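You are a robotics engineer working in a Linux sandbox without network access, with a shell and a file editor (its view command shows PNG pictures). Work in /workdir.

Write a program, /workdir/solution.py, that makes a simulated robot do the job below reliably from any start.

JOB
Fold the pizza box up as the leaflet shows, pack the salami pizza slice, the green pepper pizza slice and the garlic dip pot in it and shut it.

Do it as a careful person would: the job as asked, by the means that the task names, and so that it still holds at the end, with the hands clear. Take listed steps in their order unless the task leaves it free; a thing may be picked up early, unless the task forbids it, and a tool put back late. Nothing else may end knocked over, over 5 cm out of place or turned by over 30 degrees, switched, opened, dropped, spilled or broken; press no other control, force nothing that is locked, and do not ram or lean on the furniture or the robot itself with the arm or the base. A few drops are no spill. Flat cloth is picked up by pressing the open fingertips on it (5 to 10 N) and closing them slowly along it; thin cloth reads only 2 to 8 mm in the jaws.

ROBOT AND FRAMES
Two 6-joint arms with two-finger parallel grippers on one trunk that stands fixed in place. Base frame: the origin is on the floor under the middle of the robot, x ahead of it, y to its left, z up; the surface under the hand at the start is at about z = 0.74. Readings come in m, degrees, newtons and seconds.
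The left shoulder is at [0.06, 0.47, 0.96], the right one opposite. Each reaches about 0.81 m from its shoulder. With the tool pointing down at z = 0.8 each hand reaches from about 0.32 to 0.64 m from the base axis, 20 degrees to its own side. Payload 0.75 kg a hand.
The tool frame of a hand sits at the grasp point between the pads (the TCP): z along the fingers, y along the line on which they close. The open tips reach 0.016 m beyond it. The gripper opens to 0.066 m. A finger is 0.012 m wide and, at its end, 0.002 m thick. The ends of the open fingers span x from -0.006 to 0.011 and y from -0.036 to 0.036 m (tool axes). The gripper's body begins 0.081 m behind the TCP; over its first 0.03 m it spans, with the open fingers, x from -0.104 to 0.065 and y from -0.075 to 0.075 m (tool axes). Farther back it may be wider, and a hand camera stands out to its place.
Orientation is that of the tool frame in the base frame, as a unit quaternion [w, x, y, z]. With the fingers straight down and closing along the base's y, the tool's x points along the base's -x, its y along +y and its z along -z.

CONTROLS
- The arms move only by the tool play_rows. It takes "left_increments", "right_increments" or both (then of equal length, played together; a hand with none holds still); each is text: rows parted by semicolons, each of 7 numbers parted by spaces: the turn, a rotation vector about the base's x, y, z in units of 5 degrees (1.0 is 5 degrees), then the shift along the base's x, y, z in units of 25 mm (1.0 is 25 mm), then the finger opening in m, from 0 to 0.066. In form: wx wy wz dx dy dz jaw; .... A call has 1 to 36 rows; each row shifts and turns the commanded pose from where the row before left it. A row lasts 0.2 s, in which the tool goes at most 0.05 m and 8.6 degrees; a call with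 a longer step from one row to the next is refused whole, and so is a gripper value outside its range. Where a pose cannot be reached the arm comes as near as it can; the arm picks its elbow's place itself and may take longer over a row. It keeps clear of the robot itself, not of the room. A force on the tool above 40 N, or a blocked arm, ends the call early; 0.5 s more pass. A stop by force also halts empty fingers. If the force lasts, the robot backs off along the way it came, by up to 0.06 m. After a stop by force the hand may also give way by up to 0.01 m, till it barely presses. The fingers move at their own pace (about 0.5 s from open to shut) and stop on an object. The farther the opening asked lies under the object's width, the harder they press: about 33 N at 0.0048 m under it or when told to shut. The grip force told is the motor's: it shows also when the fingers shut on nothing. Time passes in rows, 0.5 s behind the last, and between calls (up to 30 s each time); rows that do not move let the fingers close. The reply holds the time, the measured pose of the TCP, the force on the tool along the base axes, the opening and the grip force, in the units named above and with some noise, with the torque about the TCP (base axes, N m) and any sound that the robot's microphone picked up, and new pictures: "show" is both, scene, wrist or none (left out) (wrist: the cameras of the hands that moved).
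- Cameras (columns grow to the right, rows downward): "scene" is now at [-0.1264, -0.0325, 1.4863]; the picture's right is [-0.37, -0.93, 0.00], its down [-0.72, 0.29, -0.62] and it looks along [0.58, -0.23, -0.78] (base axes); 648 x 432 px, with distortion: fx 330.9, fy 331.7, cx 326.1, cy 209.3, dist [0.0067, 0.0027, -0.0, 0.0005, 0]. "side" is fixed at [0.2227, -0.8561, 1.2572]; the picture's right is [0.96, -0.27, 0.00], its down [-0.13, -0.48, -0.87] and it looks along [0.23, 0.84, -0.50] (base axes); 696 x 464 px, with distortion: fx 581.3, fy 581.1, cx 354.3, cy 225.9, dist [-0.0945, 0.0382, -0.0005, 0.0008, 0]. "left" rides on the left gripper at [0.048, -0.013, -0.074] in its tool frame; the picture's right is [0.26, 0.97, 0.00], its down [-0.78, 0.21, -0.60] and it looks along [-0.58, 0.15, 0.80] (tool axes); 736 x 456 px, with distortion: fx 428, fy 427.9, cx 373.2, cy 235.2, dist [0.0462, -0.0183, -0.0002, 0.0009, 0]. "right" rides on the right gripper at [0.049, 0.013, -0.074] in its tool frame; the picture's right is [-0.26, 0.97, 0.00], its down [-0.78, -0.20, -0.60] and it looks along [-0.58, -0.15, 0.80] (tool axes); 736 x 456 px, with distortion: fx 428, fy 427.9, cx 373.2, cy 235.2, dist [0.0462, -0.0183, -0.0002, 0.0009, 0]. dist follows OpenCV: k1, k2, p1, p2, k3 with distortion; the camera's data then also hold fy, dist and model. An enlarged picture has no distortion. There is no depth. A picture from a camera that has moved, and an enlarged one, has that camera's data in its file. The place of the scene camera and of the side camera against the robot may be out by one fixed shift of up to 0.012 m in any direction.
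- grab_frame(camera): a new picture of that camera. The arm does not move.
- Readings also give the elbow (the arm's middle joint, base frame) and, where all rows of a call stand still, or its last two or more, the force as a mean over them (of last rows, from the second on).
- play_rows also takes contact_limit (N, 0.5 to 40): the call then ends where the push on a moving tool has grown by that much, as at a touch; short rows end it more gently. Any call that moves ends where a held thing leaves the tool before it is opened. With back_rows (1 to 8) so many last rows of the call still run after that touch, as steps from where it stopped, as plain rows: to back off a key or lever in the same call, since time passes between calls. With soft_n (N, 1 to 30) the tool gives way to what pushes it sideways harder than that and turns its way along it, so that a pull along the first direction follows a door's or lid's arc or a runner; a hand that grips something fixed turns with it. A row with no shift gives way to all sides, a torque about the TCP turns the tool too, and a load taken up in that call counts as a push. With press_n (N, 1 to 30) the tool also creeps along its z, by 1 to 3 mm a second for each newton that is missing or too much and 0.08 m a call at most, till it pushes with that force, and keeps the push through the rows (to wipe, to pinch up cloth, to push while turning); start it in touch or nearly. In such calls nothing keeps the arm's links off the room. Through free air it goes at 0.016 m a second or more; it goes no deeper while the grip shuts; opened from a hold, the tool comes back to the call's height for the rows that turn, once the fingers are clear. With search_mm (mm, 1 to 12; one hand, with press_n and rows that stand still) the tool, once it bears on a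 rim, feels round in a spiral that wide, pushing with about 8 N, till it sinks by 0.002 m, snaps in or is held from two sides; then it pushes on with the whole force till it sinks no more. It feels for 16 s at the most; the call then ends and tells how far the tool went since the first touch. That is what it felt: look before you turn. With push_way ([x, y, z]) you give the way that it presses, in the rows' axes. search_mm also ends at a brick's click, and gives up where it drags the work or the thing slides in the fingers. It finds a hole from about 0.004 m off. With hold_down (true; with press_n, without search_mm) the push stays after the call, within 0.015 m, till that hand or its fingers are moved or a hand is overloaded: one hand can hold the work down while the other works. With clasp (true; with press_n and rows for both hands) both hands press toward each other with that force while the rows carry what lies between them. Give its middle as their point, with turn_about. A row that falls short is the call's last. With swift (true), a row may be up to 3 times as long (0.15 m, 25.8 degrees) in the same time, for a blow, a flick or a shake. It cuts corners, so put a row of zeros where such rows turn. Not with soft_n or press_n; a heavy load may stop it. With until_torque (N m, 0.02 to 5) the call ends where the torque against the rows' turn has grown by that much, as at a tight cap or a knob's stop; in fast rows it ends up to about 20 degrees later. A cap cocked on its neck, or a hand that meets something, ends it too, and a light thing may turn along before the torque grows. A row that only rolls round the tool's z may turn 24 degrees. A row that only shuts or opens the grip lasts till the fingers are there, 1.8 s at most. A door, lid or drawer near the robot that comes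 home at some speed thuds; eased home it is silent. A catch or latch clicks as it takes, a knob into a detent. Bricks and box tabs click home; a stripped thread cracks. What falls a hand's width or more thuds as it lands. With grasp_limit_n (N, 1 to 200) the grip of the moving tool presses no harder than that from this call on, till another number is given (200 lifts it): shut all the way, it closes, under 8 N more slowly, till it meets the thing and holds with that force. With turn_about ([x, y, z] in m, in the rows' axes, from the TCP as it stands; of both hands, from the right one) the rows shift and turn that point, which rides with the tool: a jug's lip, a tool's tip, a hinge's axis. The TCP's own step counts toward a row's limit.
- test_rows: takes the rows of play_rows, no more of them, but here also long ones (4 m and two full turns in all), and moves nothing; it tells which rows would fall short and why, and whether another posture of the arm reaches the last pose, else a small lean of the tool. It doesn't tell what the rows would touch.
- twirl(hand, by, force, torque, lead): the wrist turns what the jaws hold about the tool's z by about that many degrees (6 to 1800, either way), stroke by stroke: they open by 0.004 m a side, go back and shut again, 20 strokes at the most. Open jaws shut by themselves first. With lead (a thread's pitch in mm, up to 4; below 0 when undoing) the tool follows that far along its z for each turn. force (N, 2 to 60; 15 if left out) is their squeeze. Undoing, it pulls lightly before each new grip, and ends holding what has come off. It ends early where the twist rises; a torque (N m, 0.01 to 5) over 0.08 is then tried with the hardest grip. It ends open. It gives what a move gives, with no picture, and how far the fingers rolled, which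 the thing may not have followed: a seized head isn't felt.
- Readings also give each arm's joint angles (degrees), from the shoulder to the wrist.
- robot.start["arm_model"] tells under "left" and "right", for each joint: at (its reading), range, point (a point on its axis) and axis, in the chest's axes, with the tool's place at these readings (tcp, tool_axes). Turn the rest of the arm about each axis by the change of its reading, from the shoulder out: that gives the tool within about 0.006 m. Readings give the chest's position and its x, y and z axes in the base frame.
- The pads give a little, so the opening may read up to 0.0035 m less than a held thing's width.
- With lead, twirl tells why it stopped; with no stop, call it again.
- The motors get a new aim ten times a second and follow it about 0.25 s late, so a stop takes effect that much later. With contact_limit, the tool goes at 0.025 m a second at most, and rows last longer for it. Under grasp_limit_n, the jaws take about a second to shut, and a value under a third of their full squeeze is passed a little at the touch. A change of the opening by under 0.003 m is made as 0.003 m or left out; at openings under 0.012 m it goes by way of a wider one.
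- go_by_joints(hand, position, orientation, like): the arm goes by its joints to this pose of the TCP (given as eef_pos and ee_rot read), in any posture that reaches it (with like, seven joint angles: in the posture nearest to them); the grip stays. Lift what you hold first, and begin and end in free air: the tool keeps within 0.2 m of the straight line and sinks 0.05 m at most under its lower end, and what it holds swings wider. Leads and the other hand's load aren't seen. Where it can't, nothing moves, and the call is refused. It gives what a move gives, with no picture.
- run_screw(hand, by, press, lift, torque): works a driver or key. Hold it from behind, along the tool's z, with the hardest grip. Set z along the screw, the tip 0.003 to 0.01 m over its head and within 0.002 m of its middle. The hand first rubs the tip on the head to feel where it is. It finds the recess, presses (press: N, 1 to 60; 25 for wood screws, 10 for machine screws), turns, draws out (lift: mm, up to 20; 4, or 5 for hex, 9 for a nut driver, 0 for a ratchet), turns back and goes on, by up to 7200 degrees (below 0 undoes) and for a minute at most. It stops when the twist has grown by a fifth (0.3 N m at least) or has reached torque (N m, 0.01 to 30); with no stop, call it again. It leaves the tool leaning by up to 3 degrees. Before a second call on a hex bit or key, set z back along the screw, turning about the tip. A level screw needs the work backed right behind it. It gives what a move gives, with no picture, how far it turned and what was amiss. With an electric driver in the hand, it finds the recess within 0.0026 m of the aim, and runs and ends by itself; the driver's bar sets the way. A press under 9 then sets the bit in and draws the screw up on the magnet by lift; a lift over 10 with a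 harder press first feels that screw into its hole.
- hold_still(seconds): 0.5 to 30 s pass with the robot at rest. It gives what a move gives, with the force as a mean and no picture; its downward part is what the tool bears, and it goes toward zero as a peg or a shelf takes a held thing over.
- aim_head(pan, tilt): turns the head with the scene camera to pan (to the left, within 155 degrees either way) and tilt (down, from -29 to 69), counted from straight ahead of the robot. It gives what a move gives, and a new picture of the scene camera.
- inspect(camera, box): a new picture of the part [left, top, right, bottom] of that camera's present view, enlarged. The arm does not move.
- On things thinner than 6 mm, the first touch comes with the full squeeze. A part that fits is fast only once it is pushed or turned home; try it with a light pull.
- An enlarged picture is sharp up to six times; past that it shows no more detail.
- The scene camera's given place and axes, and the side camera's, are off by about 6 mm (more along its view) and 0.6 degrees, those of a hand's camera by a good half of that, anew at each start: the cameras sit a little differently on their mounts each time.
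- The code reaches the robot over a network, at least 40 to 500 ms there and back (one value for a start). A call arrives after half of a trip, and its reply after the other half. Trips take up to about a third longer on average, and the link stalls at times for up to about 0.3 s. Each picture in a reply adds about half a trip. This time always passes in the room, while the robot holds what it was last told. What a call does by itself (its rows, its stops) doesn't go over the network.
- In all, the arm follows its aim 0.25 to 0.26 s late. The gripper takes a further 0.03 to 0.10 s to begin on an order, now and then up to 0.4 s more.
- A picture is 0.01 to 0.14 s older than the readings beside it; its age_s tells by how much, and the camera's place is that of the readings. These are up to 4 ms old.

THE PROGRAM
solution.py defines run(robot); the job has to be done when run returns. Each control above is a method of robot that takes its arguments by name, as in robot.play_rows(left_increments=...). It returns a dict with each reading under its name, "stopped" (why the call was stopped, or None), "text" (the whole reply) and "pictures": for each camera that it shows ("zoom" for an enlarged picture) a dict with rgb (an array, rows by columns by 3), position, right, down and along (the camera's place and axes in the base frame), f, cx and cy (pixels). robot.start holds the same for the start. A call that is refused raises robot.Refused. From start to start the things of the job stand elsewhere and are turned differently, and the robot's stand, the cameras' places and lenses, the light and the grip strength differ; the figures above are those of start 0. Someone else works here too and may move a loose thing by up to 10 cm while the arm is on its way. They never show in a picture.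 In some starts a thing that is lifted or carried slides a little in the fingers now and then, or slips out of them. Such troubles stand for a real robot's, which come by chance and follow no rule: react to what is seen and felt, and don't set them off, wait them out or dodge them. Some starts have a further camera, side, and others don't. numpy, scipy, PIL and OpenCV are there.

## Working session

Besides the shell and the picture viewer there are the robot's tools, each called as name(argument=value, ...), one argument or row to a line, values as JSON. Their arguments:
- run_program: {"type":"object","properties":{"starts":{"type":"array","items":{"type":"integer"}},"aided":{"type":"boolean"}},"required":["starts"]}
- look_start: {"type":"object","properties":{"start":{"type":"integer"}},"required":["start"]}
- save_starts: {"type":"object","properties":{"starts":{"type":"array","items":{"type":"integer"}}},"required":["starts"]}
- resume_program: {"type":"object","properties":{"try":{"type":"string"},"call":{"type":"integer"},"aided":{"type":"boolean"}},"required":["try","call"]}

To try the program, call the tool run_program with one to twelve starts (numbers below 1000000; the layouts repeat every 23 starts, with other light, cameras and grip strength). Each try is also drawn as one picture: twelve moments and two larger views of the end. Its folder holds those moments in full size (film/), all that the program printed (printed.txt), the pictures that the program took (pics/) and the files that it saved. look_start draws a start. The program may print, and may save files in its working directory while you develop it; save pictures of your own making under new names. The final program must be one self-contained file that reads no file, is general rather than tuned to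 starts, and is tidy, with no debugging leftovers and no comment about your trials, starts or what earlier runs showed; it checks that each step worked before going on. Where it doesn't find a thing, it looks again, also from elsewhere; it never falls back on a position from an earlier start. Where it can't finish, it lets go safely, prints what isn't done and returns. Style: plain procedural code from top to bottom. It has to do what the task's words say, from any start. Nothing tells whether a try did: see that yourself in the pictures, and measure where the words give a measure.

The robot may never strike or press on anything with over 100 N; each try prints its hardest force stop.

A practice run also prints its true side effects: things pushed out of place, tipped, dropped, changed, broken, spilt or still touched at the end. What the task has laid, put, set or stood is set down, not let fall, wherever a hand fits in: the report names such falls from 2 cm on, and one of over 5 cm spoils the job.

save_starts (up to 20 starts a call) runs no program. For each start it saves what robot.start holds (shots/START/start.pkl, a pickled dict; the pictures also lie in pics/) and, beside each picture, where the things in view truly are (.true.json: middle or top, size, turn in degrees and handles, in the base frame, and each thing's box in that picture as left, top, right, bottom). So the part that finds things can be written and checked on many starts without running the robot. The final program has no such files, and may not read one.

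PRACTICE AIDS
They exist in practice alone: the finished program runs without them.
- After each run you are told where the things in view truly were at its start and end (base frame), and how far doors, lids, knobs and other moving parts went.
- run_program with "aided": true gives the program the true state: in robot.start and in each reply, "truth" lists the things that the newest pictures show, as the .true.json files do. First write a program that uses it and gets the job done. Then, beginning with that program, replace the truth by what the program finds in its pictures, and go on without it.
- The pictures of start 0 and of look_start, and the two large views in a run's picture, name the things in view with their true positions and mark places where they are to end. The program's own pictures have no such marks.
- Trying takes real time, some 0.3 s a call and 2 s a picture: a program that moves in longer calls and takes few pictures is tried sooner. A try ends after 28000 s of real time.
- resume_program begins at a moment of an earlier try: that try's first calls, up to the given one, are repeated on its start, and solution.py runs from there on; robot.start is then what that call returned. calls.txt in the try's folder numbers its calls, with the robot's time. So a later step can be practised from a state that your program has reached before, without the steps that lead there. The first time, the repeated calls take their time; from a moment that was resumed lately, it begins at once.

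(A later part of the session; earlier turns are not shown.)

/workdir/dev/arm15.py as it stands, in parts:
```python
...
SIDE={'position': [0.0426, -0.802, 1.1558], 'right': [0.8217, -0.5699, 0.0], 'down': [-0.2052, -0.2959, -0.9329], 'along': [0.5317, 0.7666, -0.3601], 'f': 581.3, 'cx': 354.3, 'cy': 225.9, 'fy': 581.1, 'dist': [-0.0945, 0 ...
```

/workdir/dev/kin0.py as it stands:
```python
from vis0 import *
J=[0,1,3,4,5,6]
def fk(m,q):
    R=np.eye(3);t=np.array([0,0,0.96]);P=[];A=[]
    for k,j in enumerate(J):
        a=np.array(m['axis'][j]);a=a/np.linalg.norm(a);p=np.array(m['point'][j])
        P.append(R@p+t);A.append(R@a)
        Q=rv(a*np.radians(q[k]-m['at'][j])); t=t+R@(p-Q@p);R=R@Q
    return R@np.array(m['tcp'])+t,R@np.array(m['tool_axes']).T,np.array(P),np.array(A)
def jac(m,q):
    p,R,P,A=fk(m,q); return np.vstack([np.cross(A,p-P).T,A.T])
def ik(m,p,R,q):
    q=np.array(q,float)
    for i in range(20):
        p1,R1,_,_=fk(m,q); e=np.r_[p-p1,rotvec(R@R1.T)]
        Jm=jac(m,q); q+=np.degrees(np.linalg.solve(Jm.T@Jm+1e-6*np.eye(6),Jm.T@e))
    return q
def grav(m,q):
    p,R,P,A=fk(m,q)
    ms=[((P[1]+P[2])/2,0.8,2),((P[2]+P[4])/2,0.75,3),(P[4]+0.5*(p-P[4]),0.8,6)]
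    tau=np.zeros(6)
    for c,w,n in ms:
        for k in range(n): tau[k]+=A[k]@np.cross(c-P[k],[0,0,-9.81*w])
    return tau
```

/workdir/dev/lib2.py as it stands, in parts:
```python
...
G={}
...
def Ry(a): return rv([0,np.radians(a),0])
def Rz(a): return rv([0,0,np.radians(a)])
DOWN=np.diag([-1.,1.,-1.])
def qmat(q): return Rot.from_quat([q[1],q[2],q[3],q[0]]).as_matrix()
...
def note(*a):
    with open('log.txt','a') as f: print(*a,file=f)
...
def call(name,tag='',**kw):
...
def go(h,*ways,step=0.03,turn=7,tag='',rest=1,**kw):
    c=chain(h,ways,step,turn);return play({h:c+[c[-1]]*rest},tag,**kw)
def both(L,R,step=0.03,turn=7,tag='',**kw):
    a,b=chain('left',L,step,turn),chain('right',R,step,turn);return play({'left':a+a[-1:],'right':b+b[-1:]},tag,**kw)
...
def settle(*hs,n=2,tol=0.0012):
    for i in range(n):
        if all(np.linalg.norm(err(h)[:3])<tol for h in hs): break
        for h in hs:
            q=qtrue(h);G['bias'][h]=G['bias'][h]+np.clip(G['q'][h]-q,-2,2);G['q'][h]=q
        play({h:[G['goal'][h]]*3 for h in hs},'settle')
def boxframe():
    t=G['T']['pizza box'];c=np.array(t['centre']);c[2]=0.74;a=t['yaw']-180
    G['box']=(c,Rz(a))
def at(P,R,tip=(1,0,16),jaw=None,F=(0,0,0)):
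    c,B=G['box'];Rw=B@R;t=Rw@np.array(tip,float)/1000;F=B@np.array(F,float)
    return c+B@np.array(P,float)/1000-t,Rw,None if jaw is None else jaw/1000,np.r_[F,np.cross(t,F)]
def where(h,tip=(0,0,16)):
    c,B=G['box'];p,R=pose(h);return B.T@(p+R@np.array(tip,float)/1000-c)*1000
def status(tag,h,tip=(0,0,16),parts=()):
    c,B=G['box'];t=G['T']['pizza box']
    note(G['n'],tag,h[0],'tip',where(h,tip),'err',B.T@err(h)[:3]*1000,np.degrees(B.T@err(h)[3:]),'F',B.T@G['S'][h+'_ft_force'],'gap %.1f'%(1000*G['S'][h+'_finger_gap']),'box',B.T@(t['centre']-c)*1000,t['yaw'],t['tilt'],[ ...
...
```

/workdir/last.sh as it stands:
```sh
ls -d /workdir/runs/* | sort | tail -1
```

```bash
cd $(sh /workdir/last.sh); cat log.txt
```

```text
3 r r tip [ -1.2 -70.1   6.5] err [1.2 0.1 3.5] [ 0.1 -0.1 -0.2] F [-8.8 -8.8  4.3] gap 66.0 box [0. 0. 1.] 178.0 0 []
5 r r tip [ -2.5 -72.5   6.1] err [2.4 2.3 3.8] [ 0.5 -0.3  0. ] F [ 9.3 12.5 -7.3] gap 66.0 box [0. 0. 1.] 178.0 0 []
6 press 0 r tip [ -1.3 -70.8   5.4] err [ 1.3  0.9 -2.4] [-0.3  0.1 -0.2] F [-8.2 -8.1  4.9] gap 66.0 box [0. 0. 1.] 178.0 0 []
7 press 10 r tip [ -1.  -71.8   4.7] err [ 1.2  1.4 -1.7] [ 1.1  1.2 -1.3] F [-5.2 -2.5 13.7] gap 66.0 box [ 0. -1.  1.] 178.0 0 []
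8 press 20 r tip [ -1.2 -71.6   5.1] err [ 1.9  1.1 -2.2] [ 1.7  2.5 -2.3] F [-1.3  2.2 22.7] gap 65.4 box [ 0. -1.  1.] 178.0 0 []
9 press 28 r tip [ -1.6 -71.5   5.8] err [ 2.6  0.8 -2.9] [ 2.6  3.8 -3.3] F [ 4.9 12.5 28.3] gap 65.1 box [ 0.1 -2.   1. ] 178.0 0 []
--- 35 5
11 l l tip [-150.2   47.4   11.4] err [ 0.1  2.6 -3.3] [ 0.  -0.2  0.1] F [-2.1  5.8  4.6] gap 66.0 box [-1. -0.  1.] 178.0 0 []
12 l l tip [-150.6   49.3    8.7] err [ 0.6  0.7 -0.7] [0.2 0.  0.3] F [ 0.3 -2.3  3.5] gap 66.0 box [-1. -0.  1.] 178.0 0 []
13 scoop -145 1 l tip [-148.8   49.4    2.5] err [ 3.7  0.6 -1. ] [ 0.1 -0.   0.2] F [-8.4  9.8 10.3] gap 65.7 box [-1. -1.  1.] 179.0 0 [0.0]
14 scoop -140 1 l tip [-138.6   51.     2.5] err [-1.6 -0.3 -1.1] [-0.6  0.6  1.2] F [-8.8  5.4  6.7] gap 66.0 box [ 1.1 -3.   1. ] 177.0 0 [0.1]
15 scoop -140 1 l tip [-135.2   51.     3.3] err [-4.8 -0.1 -2.1] [-0.9  1.   1.6] F [-9.8  4.3  4. ] gap 66.0 box [ 3.2 -5.9  1. ] 176.0 0 [0.1]
16 scoop -140 4 l tip [-123.9   55.4   12. ] err [-15.2  -5.   -7.7] [-0.5  2.2  0.3] F [-1.5  1.5 -4.9] gap 66.0 box [ 4.2 -5.9  1. ] 176.0 0 [0.0]
17 scoop -139 10 l tip [-123.1   54.4   17. ] err [-15.4  -3.9  -7.7] [-0.5  2.3  0.5] F [-0.8  0.1 -7. ] gap 66.0 box [ 4.2 -5.9  1. ] 176.0 0 [0.0]
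18 scoop -137 18 l tip [-121.4   55.2   24.5] err [-14.8  -4.8  -6.9] [-0.5  2.4  0.3] F [-1.4  1.4 -6.1] gap 66.0 box [ 4.2 -5.9  1. ] 176.0 0 [0.0]
--- 35 9
20 l l tip [-150.6   49.9    8.1] err [ 0.6  0.1 -0.1] [-0.1 -0.   0.2] F [-0.2  1.9  4. ] gap 66.0 box [0. 0. 1.] 176.0 0 []
20 l l tip [-150.6   49.9    8.1] err [ 0.6  0.1 -0.1] [-0.1 -0.   0.2] F [-0.2  1.9  4. ] gap 66.0 box [0. 0. 1.] 176.0 0 []
21 scoop -145 1 l tip [-148.9   50.2    2.4] err [ 3.8  0.  -0.8] [-0.1 -0.2  0.3] F [-9.4  8.8 15.1] gap 65.7 box [0. 0. 1.] 176.0 0 [0.0]
22 scoop -140 1 l tip [-137.2   52.2    2.5] err [-2.8 -1.4 -1.2] [-0.6  0.9  1.3] F [-11.1   4.9   5.6] gap 66.0 box [ 2.2 -2.9  1. ] 175.0 0 [0.1]
23 scoop -140 1 l tip [-127.2   57.8    4. ] err [-12.3  -6.5  -3. ] [-1.5  1.8  1.5] F [-13.8   5.1   3.6] gap 66.0 box [ 7.5 -7.5  1. ] 172.0 0 [0.1]
24 scoop -140 4 l tip [-112.1   63.3   14.3] err [-26.4 -12.5 -10.3] [-1.6  3.3 -0.2] F [-0.2  0.4 -5.5] gap 66.0 box [ 8.6 -8.4  1. ] 171.0 0 [0.8]
25 scoop -139 10 l tip [-110.9   62.5   19.8] err [-26.8 -11.6 -10.9] [-1.4  3.6  0.1] F [ 0.  -0.4 -5.8] gap 66.0 box [ 8.6 -8.4  1. ] 171.0 0 [0.8]
26 scoop -137 18 l tip [-111.    63.1   27. ] err [-24.8 -12.4  -9.6] [-1.3  3.1 -0.2] F [-1.5 -0.1 -6.4] gap 66.0 box [ 8.6 -8.4  1. ] 171.0 0 [0.8]
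--- 10 6
28 l l tip [-154.4   57.3    4.3] err [ 4.3 -7.   4. ] [-1.5 -0.4 -0.5] F [-3.7  2.4  2.5] gap 66.0 box [0. 0. 1.] 171.0 0 []
30 l l tip [-150.6   50.     6.2] err [0.5 0.  2. ] [ 0.  -0.4 -0. ] F [ 1.2 -1.5  3. ] gap 66.0 box [0. 0. 1.] 171.0 0 []
31 scoop -145 1 l tip [-148.1   50.7    1.4] err [ 2.9 -0.4  0.4] [-0.1 -0.6  0.5] F [-11.2   5.8  11.7] gap 66.0 box [0. 0. 1.] 171.0 0 [0.8]
32 scoop -140 1 l tip [-140.1   51.6    1.2] err [-0.3 -0.7  0.2] [-0.5  0.3  1.4] F [-14.6   4.9  10.8] gap 66.0 box [0. 0. 1.] 171.0 0 [0.8]
33 scoop -140 1 l tip [-138.5   51.7    1.2] err [-1.9 -0.6  0. ] [-0.6  0.6  1.7] F [-18.7   4.4   8.5] gap 66.0 box [1.  0.2 1. ] 171.0 0 [0.9]
34 scoop -140 4 l tip [-134.3   53.4    2.3] err [-5.7 -2.3  2.1] [-0.4  1.   1.8] F [-8.7 -1.2 -8.7] gap 66.0 box [ 4.3 -1.3  1. ] 170.0 0 [3.2]
35 scoop -139 10 l tip [-132.7   54.1    6.2] err [-6.6 -2.9  3.3] [-0.6  1.   1.7] F [ -8.7  -1.3 -10.1] gap 66.0 box [ 4.4 -2.3  1. ] 169.0 0 [7.6]
36 scoop -137 18 l tip [-131.    55.4   12.8] err [-6.1 -4.2  5. ] [-0.6  0.9  1.8] F [ -7.6  -3.  -11.5] gap 66.0 box [ 5.4 -2.2  1. ] 169.0 0 [14.9]
37 scoop -122 27 l tip [-127.8   55.9   20.5] err [ 5.3 -5.1  7.2] [-1.1 -1.   0.8] F [-14.1   7.5  -0.7] gap 66.0 box [ 6.4 -2.   1. ] 169.0 0 [23.7]
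38 scoop -111 36 l tip [-105.7   55.5   32.1] err [-5.7 -5.6  4. ] [-0.3  0.1 -0.3] F [-3.3  1.6 -3.7] gap 66.0 box [ 7.7 -3.8  1. ] 168.0 0 [8.5]
39 scoop -98 40 l tip [-91.9  55.7  39. ] err [-6.3 -5.4  1.5] [-0.5  0.8  0.3] F [-7.   5.1  1.4] gap 66.0 box [ 7.7 -3.8  1. ] 168.0 0 [8.5]
40 scoop -84 40 l tip [-77.6  55.6  38.4] err [-6.6 -5.2  2.1] [-0.5  0.8  0.3] F [-9.4  4.7  2. ] gap 66.0 box [ 7.7 -3.8  1. ] 168.0 0 [8.5]
41 scoop -150 50 l tip [-148.3   51.5   49.7] err [-1.8 -1.7  0.4] [ 0.2 -0.1 -0.3] F [ 8.2 -5.4 -2.9] gap 66.0 box [ 7.7 -3.8  1. ] 168.0 0 [8.5]
```

```bash
cd /workdir/dev; cat > e4.py <<'E'
def main(robot):
    boxframe()
    r=call('aim_head',pan=5,tilt=55); G['cams']={'scene':r['pictures']['scene'],'side':SIDE}
    h='left'; ps=['right side']
    def W(b,g,jaw,z=3,F=0,x=-79.5):
        return at((x,0,z),Ry(b)@Rz(-90)@DOWN,(1,g/2,16),jaw=jaw,F=(0,0,-F))
    def st(tag):
        g=G['S'][h+'_finger_gap']*1000
        status(tag,h,(1,g/2,16),ps); note('      B',where(h,(1,-g/2,16)),G['S'][h+'_gripper_force'])
        return g
    both([at((-60,150,200),Rz(-45)@DOWN,jaw=66),W(-2.6,66,66,z=50)],[at((0,-450,250),DOWN,jaw=66)])
    go(h,W(-2.6,66,66,z=10));settle(h);st('above')
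    go(h,W(-3,66,66,F=0),W(-3,66,66,F=18),step=0.004,show='both');st('press')
    go(h,W(-2,61,54,F=18),rest=5,grasp_limit_n=10,show='both');g=st('pinch')
    for b in(5,15,25):
        go(h,W(b,g,g-7,F=18),turn=2,rest=3,show='both');g=st('tilt %d'%b)
    for k in range(3):
        go(h,W(25,g+4,min(66,g+8),F=18),rest=3,show='scene');g=st('release')
        go(h,W(0,g,g,F=14),turn=4,rest=2,show='scene');g=st('back')
        for i in range(4):
            g0=g
            go(h,W(0,g-5,g-10,F=18),rest=3,show='scene');g=st('pinch')
            if g>g0-6: break
        for b in(8,16,25):
            go(h,W(b,g-4,max(0,g-14),F=18),turn=2,rest=3,show='both');g=st('tilt %d'%b)
        if g<15: break
    go(h,W(25,g,40,F=0),W(0,40,40,z=90),show='both');st('end')
E
cat lib2.py arm15.py e4.py > ../solution.py
```

```text
(no output)
```

run_program(
  starts=[15],
  aided=true,
)

```text
start 15: the program ran to its end; ended at 47 s after 20 calls; force stops 1, the hardest at 40 N; side effects: none; picture: runs/007_start15/film.png
truly, at the start (base frame, m): pizza box middle [0.431, 0.124, 0.741], turned 178.0 degrees; salami pizza slice middle [0.611, -0.359, 0.762], turned 92.0 degrees; pizza box inside top [0.431, 0.122, 0.743], turned 178.0 degrees; green pepper pizza slice middle [0.526, -0.368, 0.762], turned 101.0 degrees; garlic dip pot middle [0.439, -0.378, 0.763], turned -83.0 degrees; pizza board middle [0.526, -0.368, 0.746], turned -83.0 degrees; pizza box right back ear middle [0.311, 0.007, 0.741], turned to 0.0 degrees (shut 90.0, open 0.0); pizza box right side middle [0.315, 0.127, 0.741], turned to 0.0 degrees (shut 90.0, open 0.0); pizza box back wall middle [0.427, 0.003, 0.741], turned to -0.0 degrees (shut 90.0, open 0.0); pizza box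 lid flap middle [0.421, -0.225, 0.741], turned to 0.0 degrees (shut 90.0, open 0.0); pizza box right lid wing middle [0.318, -0.114, 0.741], turned to 0.0 degrees (shut 90.0, open 0.0); pizza box lid middle [0.424, -0.113, 0.741], turned to 0.0 degrees (shut 90.0, open 0.0); pizza box right front ear middle [0.319, 0.25, 0.741], turned to -0.0 degrees (shut 90.0, open 0.0); pizza box left back ear middle [0.543, 0.0, 0.741], turned to 0.0 degrees (shut 90.0, open 0.0); pizza box left side middle [0.547, 0.12, 0.741], turned to 0.0 degrees (shut 90.0, open 0.0); pizza box front wall middle [0.435, 0.245, 0.741], turned to -0.0 degrees (shut 90.0, open 0.0)
truly, at the end (base frame, m): pizza box middle [0.446, 0.115, 0.742], turned 178.0 degrees; salami pizza slice middle [0.611, -0.359, 0.762], turned 92.0 degrees; pizza box inside top [0.446, 0.113, 0.743], turned 178.0 degrees; green pepper pizza slice middle [0.526, -0.368, 0.762], turned 101.0 degrees; garlic dip pot middle [0.439, -0.378, 0.763], turned -83.0 degrees; pizza box right side middle [0.33, 0.119, 0.742], turned to 0.1 degrees (shut 90.0, open 0.0); pizza box right back ear middle [0.326, -0.002, 0.742], turned to 0.1 degrees (shut 90.0, open 0.0); pizza box right front ear middle [0.335, 0.241, 0.742], turned to 0.1 degrees (shut 90.0, open 0.0); pizza box front wall middle [0.451, 0.236, 0.742], turned to 0.1 degrees (shut 90.0, open 0.0); pizza box back wall middle [0.442, -0.006, 0.742], turned to -0.0 degrees (shut 90.0, open 0.0); pizza box wall top middle [0.452, 0.264, 0.742], turned to 0.0 degrees (shut 90.0, open 0.0); pizza box inner wall middle [0.453, 0.292, 0.742], turned to -0.0 degrees (shut 90.0, open 0.0); pizza box left side middle [0.562, 0.111, 0.742], turned to 0.0 degrees (shut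 90.0, open 0.0); pizza box right lid wing middle [0.332, -0.122, 0.742], turned to 0.0 degrees (shut 90.0, open 0.0); pizza box left back ear middle [0.558, -0.01, 0.742], turned to 0.0 degrees (shut 90.0, open 0.0); pizza box left front ear middle [0.567, 0.233, 0.742], turned to 0.0 degrees (shut 90.0, open 0.0)
truly, parts that move: pizza box right back ear turns from 90 (shut) to 0 (open) degrees: 0 at the start, 0 to 0.1 on the way, 0.1 at the end; pizza box right side turns from 90 (shut) to 0 (open) degrees: 0 at the start, 0 to 8.7 on the way, 0.1 at the end; pizza box back wall turns from 90 (shut) to 0 (open) degrees: -0 at the start, -0 to 0.1 on the way, -0 at the end; pizza box lid flap turns from 90 (shut) to 0 (open) degrees: 0 at the start, 0 to 0 on the way, 0 at the end; pizza box right lid wing turns from 90 (shut) to 0 (open) degrees: 0 at the start, 0 to 0 on the way, 0 at the end; pizza box lid turns from 90 (shut) to 0 (open) degrees: 0 at the start, 0 to 0 on the way, 0 at the end; pizza box right front ear turns from 90 (shut) to 0 (open) degrees: -0 at the start, -0 to 0.1 on the way, 0.1 at the end; pizza box left back ear turns from 90 (shut) to 0 (open) degrees: 0 at the start, 0 to 0 on the way, 0 at the end
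```

```bash
cd $(sh /workdir/last.sh); cat log.txt
```

```text
5 above l tip [-79.6   0.2   9.3] err [ 0.1 -0.1  0.7] [-0.2 -0.1 -0.2] F [ 4.9 -6.1 -5. ] gap 66.0 box [0. 0. 1.] 178.0 0 [0.0]
      B [-145.5   -0.     6.4] 0.1
6 press l tip [-79.6   1.6   4.5] err [-0.7 -0.6 -1.9] [ 0.8 -0.6 -2.1] F [ 3.3 -0.9 21.1] gap 64.8 box [0. 0. 1.] 178.0 0 [0.0]
      B [-144.3   -0.8    1.8] 0.1
7 pinch l tip [-80.2   1.7   4.4] err [ 0.1 -0.8 -1.9] [ 0.4 -1.  -1.8] F [-2.8  3.8 24.8] gap 60.5 box [-1. -0.  1.] 178.0 0 [1.2]
      B [-140.6   -0.2    3.3] 8.4
8 tilt 5 l tip [-80.1   1.8   4.4] err [ 0.3 -1.1 -1.5] [-0.2 -0.3 -1.3] F [-7.3  6.9 23.3] gap 60.1 box [-1. -0.  1.] 178.0 0 [8.7]
      B [-140.     0.5    9.9] 8.3
9 tilt 15 l tip [-79.8   2.2   4.4] err [-3.1 -2.1  0.1] [-0.5  1.3  0.3] F [-6.5  7.  22.7] gap 52.1 box [-1. -0.  1.] 178.0 0 [0.0]
      B [-130.4    2.3   16.8] 0.1
10 tilt 25 l tip [-79.7   2.    4.5] err [-3.1 -1.7  1.1] [-1.6  2.5  1.8] F [-11.2   5.7  25.5] gap 42.5 box [-1. -0.  1.] 178.0 0 [0.0]
      B [-118.9    2.7   20.8] 0.0
11 release l tip [-79.1   2.2   4.5] err [ 0.8 -2.  -1. ] [-1.5  2.   1.9] F [-10.6   5.   29. ] gap 47.1 box [0. 0. 1.] 178.0 0 [0.1]
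      B [-122.5    3.1   22.9] 0.0
12 back l tip [-79.5   1.5   4.4] err [-0.5 -1.  -1.5] [ 0.3 -0.2 -1.2] F [ 4.8 -5.1  9. ] gap 46.2 box [0. 0. 1.] 178.0 0 [0.0]
      B [-125.7    0.5    4.6] 0.0
13 pinch l tip [-81.3   1.5   4.2] err [-1.1 -1.2 -1.3] [ 0.  -0.3 -1.1] F [-4.7  5.6 23.1] gap 35.7 box [0. 0. 1.] 178.0 0 [-0.0]
      B [-117.     0.8    4.4] 0.2
14 pinch l tip [-81.5   1.5   4.2] err [-0.8 -1.3 -1.3] [-0.  -0.3 -0.9] F [-6.   7.  23.6] gap 25.1 box [0. 0. 1.] 178.0 0 [0.0]
      B [-106.6    1.1    4.3] 0.1
15 pinch l tip [-81.1   1.3   4.3] err [-0.2 -1.2 -1.4] [-0.  -0.3 -0.5] F [-6.5  6.5 23.9] gap 16.7 box [0. 0. 1.] 178.0 0 [0.0]
      B [-97.8   1.1   4.4] 0.0
16 pinch l tip [-81.2   1.4   4.3] err [ 1.8 -1.3 -1.3] [-0.2 -0.4 -0.2] F [-8.5  7.8 25.5] gap 12.1 box [0. 0. 1.] 178.0 0 [0.0]
      B [-93.3   1.3   4.4] 6.8
17 tilt 8 l tip [-82.    1.3   4.4] err [-1.2 -1.1 -0.8] [-0.8  1.   0.9] F [-9.4  6.9 23.8] gap 0.0 box [-1. -1.  1.] 178.0 0 [0.0]
      B [-82.    1.3   4.4] 0.1
18 tilt 16 l tip [-81.1   0.9   3.9] err [ 4.  -0.3 -1.5] [-1.6  1.5  2.4] F [-16.9   9.5  29.8] gap 0.0 box [-1. -1.  1.] 178.0 0 [0.0]
      B [-81.1   0.9   3.9] 0.0
19  STOP stopped in row 7 (left hand): the force on the tool passed its limit at 40 N (the readings are from after the stop); the commanded pose is now the measured one
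19 tilt 25 l tip [-79.9   0.8   4.8] err [0. 0. 0.] [ 0. -0. -0.] F [ 3.9 -2.9  3.1] gap 0.6 box [ 1. -1.  1.] 178.0 0 [0.0]
      B [-80.5   0.8   5. ] 0.1
20 end l tip [-72.2  -5.3  94.8] err [-7.   5.1 -4.3] [ 1.1  1.7 -0.2] F [ 8.  -7.4 -3.1] gap 39.7 box [15.3 -8.5  2. ] 178.0 0 [0.1]
      B [-111.9   -5.5   93.7] 0.0
```

```bash
cd /workdir/dev; cat > e5.py <<'E'
def main(robot):
    boxframe()
    r=call('aim_head',pan=5,tilt=55); G['cams']={'scene':r['pictures']['scene'],'side':SIDE}
    h='left'; ps=['right side']
    def W(b,g,jaw,z=4.4,F=0,x=-79.5):
        return at((x,0,z),Ry(b)@Rz(-90)@DOWN,(1,g/2,16),jaw=jaw,F=(0,0,-F))
    def st(tag):
        g=G['S'][h+'_finger_gap']*1000
        status(tag,h,(1,g/2,16),ps); note('      B',where(h,(1,-g/2,16)),G['S'][h+'_gripper_force'])
        return g
    both([at((-60,150,200),Rz(-45)@DOWN,jaw=66),W(-2.6,66,66,z=50)],[at((0,-450,250),DOWN,jaw=66)])
    for lim,b0 in[(16,-5),(24,-5),(16,-8)]:
        call('grab_frame',camera='scene');boxframe()
        go(h,W(b0,66,66,z=40),W(b0,66,66,z=14));settle(h)
        go(h,W(b0,66,66,F=0),W(b0,66,66,F=24),step=0.004);st('press')
        go(h,W(b0,61,54,F=24),rest=5,grasp_limit_n=lim,show='both');g=st('pinch')
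        go(h,W(25,g,g-7,F=22),turn=3,rest=1,show='both');g=st('tilt')
        if G['T']['right side']['now']>8: break
        go(h,W(25,g,g,z=40))
    for k in range(3):
        go(h,W(25,g+4,min(66,g+8),F=18),rest=3,show='scene');g=st('release')
        go(h,W(0,g,g,F=14),turn=4,rest=2,show='scene');g=st('back')
        for i in range(4):
            g0=g
            go(h,W(0,g-5,g-10,F=22),rest=3,show='scene');g=st('pinch')
            if g>g0-6: break
        for b in(8,16,25):
            go(h,W(b,g-4,max(0,g-14),F=20),turn=2,rest=3,show='both');g=st('tilt %d'%b)
        if g<15: break
    go(h,W(25,g,g+10,F=0,z=10),W(0,40,40,z=90),show='both');st('end')
E
cat lib2.py arm15.py e5.py > ../solution.py
```

```text
(no output)
```

run_program(
  starts=[15],
  aided=true,
)

```text
start 15: the program ran to its end; ended at 78 s after 35 calls; force stops 2, the hardest at 40 N; side effects: none; picture: runs/008_start15/film.png
truly, at the start (base frame, m): pizza box middle [0.431, 0.124, 0.741], turned 178.0 degrees; salami pizza slice middle [0.611, -0.359, 0.762], turned 92.0 degrees; pizza box inside top [0.431, 0.122, 0.743], turned 178.0 degrees; green pepper pizza slice middle [0.526, -0.368, 0.762], turned 101.0 degrees; garlic dip pot middle [0.439, -0.378, 0.763], turned -83.0 degrees; pizza board middle [0.526, -0.368, 0.746], turned -83.0 degrees; pizza box right back ear middle [0.311, 0.007, 0.741], turned to 0.0 degrees (shut 90.0, open 0.0); pizza box right side middle [0.315, 0.127, 0.741], turned to 0.0 degrees (shut 90.0, open 0.0); pizza box back wall middle [0.427, 0.003, 0.741], turned to -0.0 degrees (shut 90.0, open 0.0); pizza box lid flap middle [0.421, -0.225, 0.741], turned to 0.0 degrees (shut 90.0, open 0.0); pizza box right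 lid wing middle [0.318, -0.114, 0.741], turned to 0.0 degrees (shut 90.0, open 0.0); pizza box lid middle [0.424, -0.113, 0.741], turned to 0.0 degrees (shut 90.0, open 0.0); pizza box right front ear middle [0.319, 0.25, 0.741], turned to -0.0 degrees (shut 90.0, open 0.0); pizza box left back ear middle [0.543, 0.0, 0.741], turned to 0.0 degrees (shut 90.0, open 0.0); pizza box left side middle [0.547, 0.12, 0.741], turned to 0.0 degrees (shut 90.0, open 0.0); pizza box front wall middle [0.435, 0.245, 0.741], turned to -0.0 degrees (shut 90.0, open 0.0)
truly, at the end (base frame, m): pizza box middle [0.445, 0.115, 0.742], turned 178.0 degrees; salami pizza slice middle [0.611, -0.359, 0.762], turned 92.0 degrees; pizza box inside top [0.445, 0.114, 0.743], turned 178.0 degrees; green pepper pizza slice middle [0.526, -0.368, 0.762], turned 101.0 degrees; garlic dip pot middle [0.439, -0.378, 0.763], turned -83.0 degrees; pizza box right side middle [0.329, 0.119, 0.742], turned to 0.0 degrees (shut 90.0, open 0.0); pizza box right back ear middle [0.326, -0.002, 0.742], turned to 0.0 degrees (shut 90.0, open 0.0); pizza box right front ear middle [0.333, 0.241, 0.742], turned to 0.0 degrees (shut 90.0, open 0.0); pizza box front wall middle [0.449, 0.237, 0.742], turned to 0.0 degrees (shut 90.0, open 0.0); pizza box back wall middle [0.442, -0.006, 0.742], turned to -0.0 degrees (shut 90.0, open 0.0); pizza box wall top middle [0.45, 0.264, 0.742], turned to -0.0 degrees (shut 90.0, open 0.0); pizza box inner wall middle [0.451, 0.292, 0.742], turned to -0.0 degrees (shut 90.0, open 0.0); pizza box left side middle [0.561, 0.112, 0.742], turned to -0.0 degrees (shut 90.0, open 0.0); pizza box right lid wing middle [0.332, -0.122, 0.742], turned to 0.0 degrees (shut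 90.0, open 0.0); pizza box left back ear middle [0.558, -0.009, 0.742], turned to 0.0 degrees (shut 90.0, open 0.0); pizza box left front ear middle [0.565, 0.234, 0.742], turned to 0.0 degrees (shut 90.0, open 0.0)
truly, parts that move: pizza box right back ear turns from 90 (shut) to 0 (open) degrees: 0 at the start, 0 to 0 on the way, 0 at the end; pizza box right side turns from 90 (shut) to 0 (open) degrees: 0 at the start, 0 to 0.1 on the way, 0 at the end; pizza box back wall turns from 90 (shut) to 0 (open) degrees: -0 at the start, -0 to -0 on the way, -0 at the end; pizza box lid flap turns from 90 (shut) to 0 (open) degrees: 0 at the start, 0 to 0 on the way, 0 at the end; pizza box right lid wing turns from 90 (shut) to 0 (open) degrees: 0 at the start, 0 to 0 on the way, 0 at the end; pizza box lid turns from 90 (shut) to 0 (open) degrees: 0 at the start, 0 to 0 on the way, -0 at the end; pizza box right front ear turns from 90 (shut) to 0 (open) degrees: -0 at the start, -0 to -0 on the way, 0 at the end; pizza box left back ear turns from 90 (shut) to 0 (open) degrees: 0 at the start, 0 to 0 on the way, 0 at the end
```

```bash
cd $(sh /workdir/last.sh); cat log.txt
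```

```text
7 press l tip [-79.6   1.3   6.2] err [-1.2  0.3 -2.6] [ 1.4 -1.2 -3.3] F [ 5.3  1.8 24.9] gap 64.2 box [0. 0. 1.] 178.0 0 [0.0]
      B [-143.6   -2.5    2. ] 0.0
8 pinch l tip [-89.4   0.6   4.3] err [ 5.9  0.9 -1.3] [ 0.9 -2.2 -3.3] F [-3.8  7.3 27.3] gap 54.2 box [0. 0. 1.] 178.0 0 [0.0]
      B [-143.5   -2.6    1.7] 0.7
9 tilt l tip [-88.6   1.    4.5] err [ 6.8 -1.   2. ] [-2.1  2.1  3.3] F [-17.9  10.3  31.3] gap 47.1 box [0. 0. 1.] 178.0 0 [0.1]
      B [-131.9    2.8   22.9] 0.1
15 press l tip [-80.7   4.6   5. ] err [-0.1 -2.9 -1.8] [ 1.1 -2.  -3.3] F [ 3.4  1.3 27.8] gap 64.5 box [0. 0. 2.] 178.0 0 [0.1]
      B [-145.     0.8    1.6] 0.0
16 pinch l tip [-88.    4.2   4.3] err [ 4.4 -2.8 -1.3] [ 0.4 -2.3 -3.1] F [-6.4  8.6 31.2] gap 54.2 box [-1. -0.  1.] 178.0 0 [0.1]
      B [-142.     1.3    1.7] 0.2
17  STOP stopped in row 12 (left hand): the force on the tool passed its limit at 40 N (the readings are from after the stop); the commanded pose is now the measured one
17 tilt l tip [-85.6   3.9   4.9] err [0. 0. 0.] [-0. -0. -0.] F [ 5.5 -4.6  2.5] gap 50.2 box [0. 0. 1.] 178.0 0 [0.0]
      B [-132.4    5.5   22.9] 0.1
22 press l tip [-82.4   5.4   8.4] err [ 1.5 -3.5 -5.4] [ 0.9 -2.2 -3.5] F [ 2.9  5.  34.4] gap 64.2 box [0. 0. 2.] 178.0 0 [0.0]
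      B [-146.2    1.4    2. ] 0.1
23  STOP stopped in row 2 (left hand): the force on the tool passed its limit at 40 N (the readings are from after the stop); the commanded pose is now the measured one
23 pinch l tip [-88.2   5.1   7.3] err [0. 0. 0.] [ 0. -0.  0.] F [-0.3  1.1  0.6] gap 58.0 box [0. 0. 2.] 178.0 0 [0.0]
      B [-145.8    1.3    1.9] 0.1
24 tilt l tip [-91.2   1.5   4.2] err [ 7.6 -1.7  2. ] [-1.1 -0.4  2.7] F [-18.6  11.1  30.3] gap 49.3 box [ 1. -1.  1.] 178.0 0 [0.0]
      B [-135.6    3.2   25.4] 0.0
26 release l tip [-78.8   3.5   4.5] err [-0.4 -3.7 -0.3] [-0.2 -0.3  1.1] F [-5.9  4.8 28.1] gap 54.2 box [ 6.1 -2.8  1. ] 178.0 0 [0.0]
      B [-127.8    4.3   27.6] 0.1
27 back l tip [-79.3   2.7   4.6] err [-1.1 -2.1 -1.1] [ 0.7 -2.  -1.7] F [ 7.6 -2.8  9.8] gap 53.6 box [ 6.1 -2.8  1. ] 178.0 0 [0.0]
      B [-132.8    1.1    6.5] 0.3
28 pinch l tip [-83.5   2.4   4.3] err [ 0.6 -1.9 -0.7] [ 0.4 -2.2 -1.6] F [-5.6  9.4 25.9] gap 43.1 box [ 4.1 -2.9  1. ] 178.0 0 [0.0]
      B [-126.6    1.2    6. ] 0.1
29 pinch l tip [-84.7   2.2   4.4] err [ 1.9 -1.9 -0.6] [ 0.3 -2.1 -1.4] F [-6.3  8.4 26.8] gap 32.9 box [ 3.1 -2.9  1. ] 178.0 0 [0.0]
      B [-117.5    1.4    5.6] 0.1
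30 pinch l tip [-85.3   1.8   4.1] err [ 2.6 -1.6 -0.2] [ 0.2 -2.4 -1.1] F [-3.7  5.9 26.9] gap 22.9 box [ 2.1 -2.9  1. ] 178.0 0 [0.0]
      B [-108.2    1.4    5.1] 0.2
31 pinch l tip [-86.5   1.7   4.4] err [ 3.3 -1.7 -0.2] [ 0.1 -2.3 -1. ] F [-8.2  8.3 27.2] gap 11.8 box [ 1.1 -3.   1. ] 178.0 0 [0.0]
      B [-98.3   1.5   4.8] 0.1
32 tilt 8 l tip [-85.8   1.7   4.1] err [ 2.  -1.6  0.9] [-0.2 -1.5  0.8] F [-8.5  8.  25.4] gap 0.0 box [ 1.1 -3.   1. ] 178.0 0 [0.0]
      B [-85.8   1.7   4.1] 0.0
33 tilt 16 l tip [-84.3   0.7   4. ] err [ 6.7 -0.2 -0.1] [-1.  -0.5  2.7] F [-17.5  13.1  29.6] gap 0.0 box [ 2.1 -3.9  1. ] 178.0 0 [0.0]
      B [-84.3   0.7   4. ] 0.2
34 tilt 25 l tip [-82.6  -0.1   4.1] err [ 5.1  0.9 -0.6] [-1.4  0.6  3.8] F [-20.3  11.3  31.1] gap 0.0 box [ 3.2 -4.9  1. ] 178.0 0 [0.0]
      B [-82.6  -0.1   4.1] 0.1
35 end l tip [-80.6  -5.2  89.5] err [ 0.6  4.9 -0.1] [ 0.5 -1.6  0.3] F [ 7.3 -9.1 -2.7] gap 40.0 box [ 9.3 -7.7  2. ] 178.0 0 [0.0]
      B [-120.6   -5.    90.6] 0.1
```

```bash
cd /workdir/dev; cat > stiff2.py <<'E'
from kin0 import *
import matplotlib; matplotlib.use('Agg'); import matplotlib.pyplot as plt
E
python3 stiff2.py 2>&1 | tail -1
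cat > stiff2.py <<'E'
from kin0 import *
X=[];Y=[];Fs=[]
for run in('006_start15','007_start15','008_start15'):
  L=pickle.load(open(f'../runs/{run}/log.pkl','rb')); am=L[0]['arm_model']
  for d in L[1:]:
    if d['name']!='play_rows' or d['stopped']: continue
    for h in('left','right'):
        if h+'_increments' not in d['kw']: continue
        m=am[h]; q=np.array(d[h+'_joint angles'])[J]; Jm=jac(m,q); tp,tR=np.array(d[h+'_eef_pos']),qmat(d[h+'_ee_rot'])
        lag=ik(m,*d['cmd'][h],q)-ik(m,tp,tR,q)
        X.append(lag);Y.append(-Jm.T@np.r_[d[h+'_ft_force'],d[h+'_moment']]);Fs.append((run,d['n'],h,Jm,np.r_[d[h+'_ft_force'],d[h+'_moment']],grav(m,q)))
X=np.array(X);Y=np.array(Y)
for j in range(6):
    A=np.c_[np.radians(X[:,j]),np.ones(len(X))]; k=np.linalg.lstsq(A,Y[:,j],rcond=None)[0]; print(j,k,np.std(A@k-Y[:,j]),np.std(Y[:,j]))
for x,y,f in list(zip(X,Y,Fs))[-32:]: print(f[0][:3],f[1],f[2][0],x,y,f[4])
E
python3 stiff2.py
```

```text
ModuleNotFoundError: No module named 'matplotlib'
0 [73.49  0.1 ] 0.5115058267689069 1.1268442227943642
1 [193.02   0.59] 1.8904240254285076 5.427202611786886
2 [212.28   2.23] 1.537582368293525 3.1905000649209434
3 [33.12  0.04] 0.43668114414270914 0.737285988456444
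4 [94.48 -0.15] 1.3883003673665646 1.8946531045545876
5 [ 5.24 -0.09] 0.21118992779784396 0.22282500452745552
007 18 l [-1.62  2.62 -0.89 -0.93 -2.03 -0.23] [-2.73  9.81 -0.97 -1.27 -5.01 -0.06] [-16.6   10.1   29.8    0.    -0.12   0.06]
007 20 l [ 0.08 -0.96  0.4   0.22  0.19  0.31] [ 0.49 -0.34  2.88  0.18  2.03  0.07] [ 7.7  -7.7  -3.1   0.07  0.11 -0.07]
008 2 l [ 0.16  0.52 -1.23 -0.1  -0.69  0.07] [ 0.14 -0.23 -2.55  0.08 -1.63 -0.04] [-4.5   6.4   2.4   0.12 -0.03  0.04]
008 2 r [ 0.27 -1.21 -0.07  0.15 -0.27  0.39] [-0.03  0.22  2.69  0.07  1.85  0.11] [ 8.3   3.1   1.4   0.07 -0.05  0.11]
008 4 l [ 0.37  0.48 -0.45 -0.58 -0.5   0.93] [0.58 1.76 1.39 0.2  0.22 0.02] [ 2.2  -0.6   3.7   0.1   0.13 -0.02]
008 5 l [ 0.33  0.26 -0.48 -0.43 -0.8   0.91] [ 0.39  0.88 -0.42  0.12 -0.57  0.03] [-0.8   2.7   3.4   0.02  0.06 -0.03]
008 6 l [ 0.24 -0.99 -0.66 -0.13 -0.61  0.51] [ 0.26 -1.41  1.04  0.11  1.02  0.05] [ 4.   -4.1  -5.7   0.01  0.08 -0.05]
008 7 l [1.16 2.95 0.9  0.78 0.11 0.5 ] [ 1.99 10.77  5.86  0.78  0.29  0.27] [ 5.4   1.6  24.9   0.12  0.37 -0.28]
008 8 l [ 0.27  2.86 -0.01 -0.06 -0.51 -0.14] [ 0.81  9.88  2.27  0.06 -1.63 -0.14] [-3.5   7.4  27.3   0.09  0.17  0.14]
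008 9 l [-1.97  2.98 -1.34 -1.17 -1.78 -0.17] [-2.92 10.26 -1.11 -1.33 -5.41 -0.23] [-17.5   10.9   31.3    0.    -0.71   0.22]
008 10 l [-0.2  -1.11 -1.54  0.23  0.14  0.25] [ 0.06 -2.17 -0.39  0.35  0.71  0.01] [ 1.7  -1.6  -5.5   0.15  0.01 -0.09]
008 12 l [ 0.09  0.53 -0.42 -0.4  -0.86  0.61] [0.7  1.38 0.92 0.25 0.06 0.03] [ 1.9   0.3   3.1   0.08  0.1  -0.03]
008 13 l [-0.4   0.48 -0.44 -0.3  -0.41 -0.17] [-0.13  1.53  1.19 -0.19  0.19 -0.15] [ 0.4  -1.6   3.2   0.09  0.12  0.15]
008 14 l [-0.3   0.1  -0.62 -0.25 -0.59  0.55] [-0.22  0.43 -0.08 -0.07 -0.08 -0.03] [-1.2   0.6   1.2  -0.09 -0.13  0.03]
008 15 l [0.84 3.19 0.8  0.24 0.04 0.76] [ 1.14 11.74  6.    0.44  0.    0.32] [ 3.4   1.2  27.8   0.08  0.56 -0.33]
008 16 l [ 0.27  3.17 -0.12  0.35 -0.44 -0.3 ] [ 0.33 11.5   2.44  0.48 -1.71 -0.11] [-6.1   8.8  31.2   0.19 -0.74  0.12]
008 18 l [-0.33 -0.87 -0.95  0.44  1.13 -0.1 ] [ 0.01 -2.39 -1.37  0.47  0.23  0.04] [-0.9   1.2  -5.2  -0.04 -0.18 -0.02]
008 20 l [-0.1   0.79 -0.49  1.34  0.89 -1.05] [0.52 1.63 1.31 0.26 0.23 0.06] [ 2.1  -0.6   3.3   0.1   0.1  -0.05]
008 21 l [-0.27  0.83 -0.75  1.38  1.01 -1.16] [-0.12  0.61 -0.36 -0.08 -0.32 -0.06] [-1.7   1.6   2.2  -0.07 -0.08  0.05]
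008 22 l [ 0.89  4.07  0.59  2.27  0.56 -0.47] [ 1.77 13.58  5.81  0.98 -0.78  0.57] [ 3.1   4.9  34.4   0.28  0.81 -0.56]
008 24 l [-1.45  2.74 -0.52 -1.34 -1.7  -0.78] [-2.79  9.59 -1.71 -1.29 -5.7  -0.38] [-18.2   11.7   30.3    0.12  -0.68   0.35]
008 25 l [-0.27 -1.53  0.    0.01 -0.05 -0.35] [-0.16 -2.41 -1.28  0.5   0.33  0.08] [-0.9   0.8  -5.4  -0.03 -0.2  -0.07]
008 26 l [ 0.01  2.53  0.42 -1.43 -1.33 -0.67] [-0.34 11.38  2.88 -0.95 -2.91 -0.21] [-5.7   5.   28.1   0.04 -0.66  0.22]
008 27 l [1.07 0.69 0.83 0.01 0.06 0.23] [ 1.73  5.71  5.03  0.59  1.46 -0.  ] [ 7.5  -3.1   9.8   0.16 -0.22  0.  ]
008 28 l [ 0.52  2.75  0.45  0.54  0.08 -0.37] [ 0.86  9.51  1.46  0.63 -1.93 -0.08] [-5.3   9.6  25.9   0.23 -0.75  0.08]
008 29 l [ 0.31  2.83  0.27  0.38  0.04 -0.57] [ 0.38 10.01  1.8   0.34 -1.93 -0.07] [-6.    8.6  26.8   0.15 -0.6   0.07]
008 30 l [ 0.27  2.68  0.44 -0.06 -0.37 -0.28] [ 0.61 10.42  2.9   0.16 -1.66 -0.15] [-3.5   6.   26.9   0.34 -0.18  0.13]
008 31 l [ 0.14  2.73  0.33 -0.2  -0.45 -0.41] [-0.18 10.02  1.41 -0.1  -2.33 -0.09] [-7.9   8.6  27.2   0.   -0.29  0.09]
008 32 l [-0.18  2.27  0.27 -0.67 -1.   -0.14] [-0.36  9.2   0.86 -0.37 -2.96 -0.05] [-8.2   8.3  25.4   0.01 -0.09  0.05]
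008 33 l [-1.36  2.64 -0.29 -1.04 -1.76 -0.55] [-1.77  9.12 -2.09 -0.78 -5.7  -0.13] [-17.    13.7   29.6    0.13  -0.11   0.09]
008 34 l [-1.89  2.66  0.   -1.55 -2.42 -0.66] [-3.31  9.77 -1.88 -1.58 -6.48 -0.07] [-19.9   12.    31.1    0.04  -0.14   0.05]
008 35 l [ 0.12 -1.5   1.13 -0.4  -0.5   0.35] [-0.19  0.    3.3  -0.17  2.23  0.09] [ 7.   -9.3  -2.7   0.02  0.12 -0.09]
```

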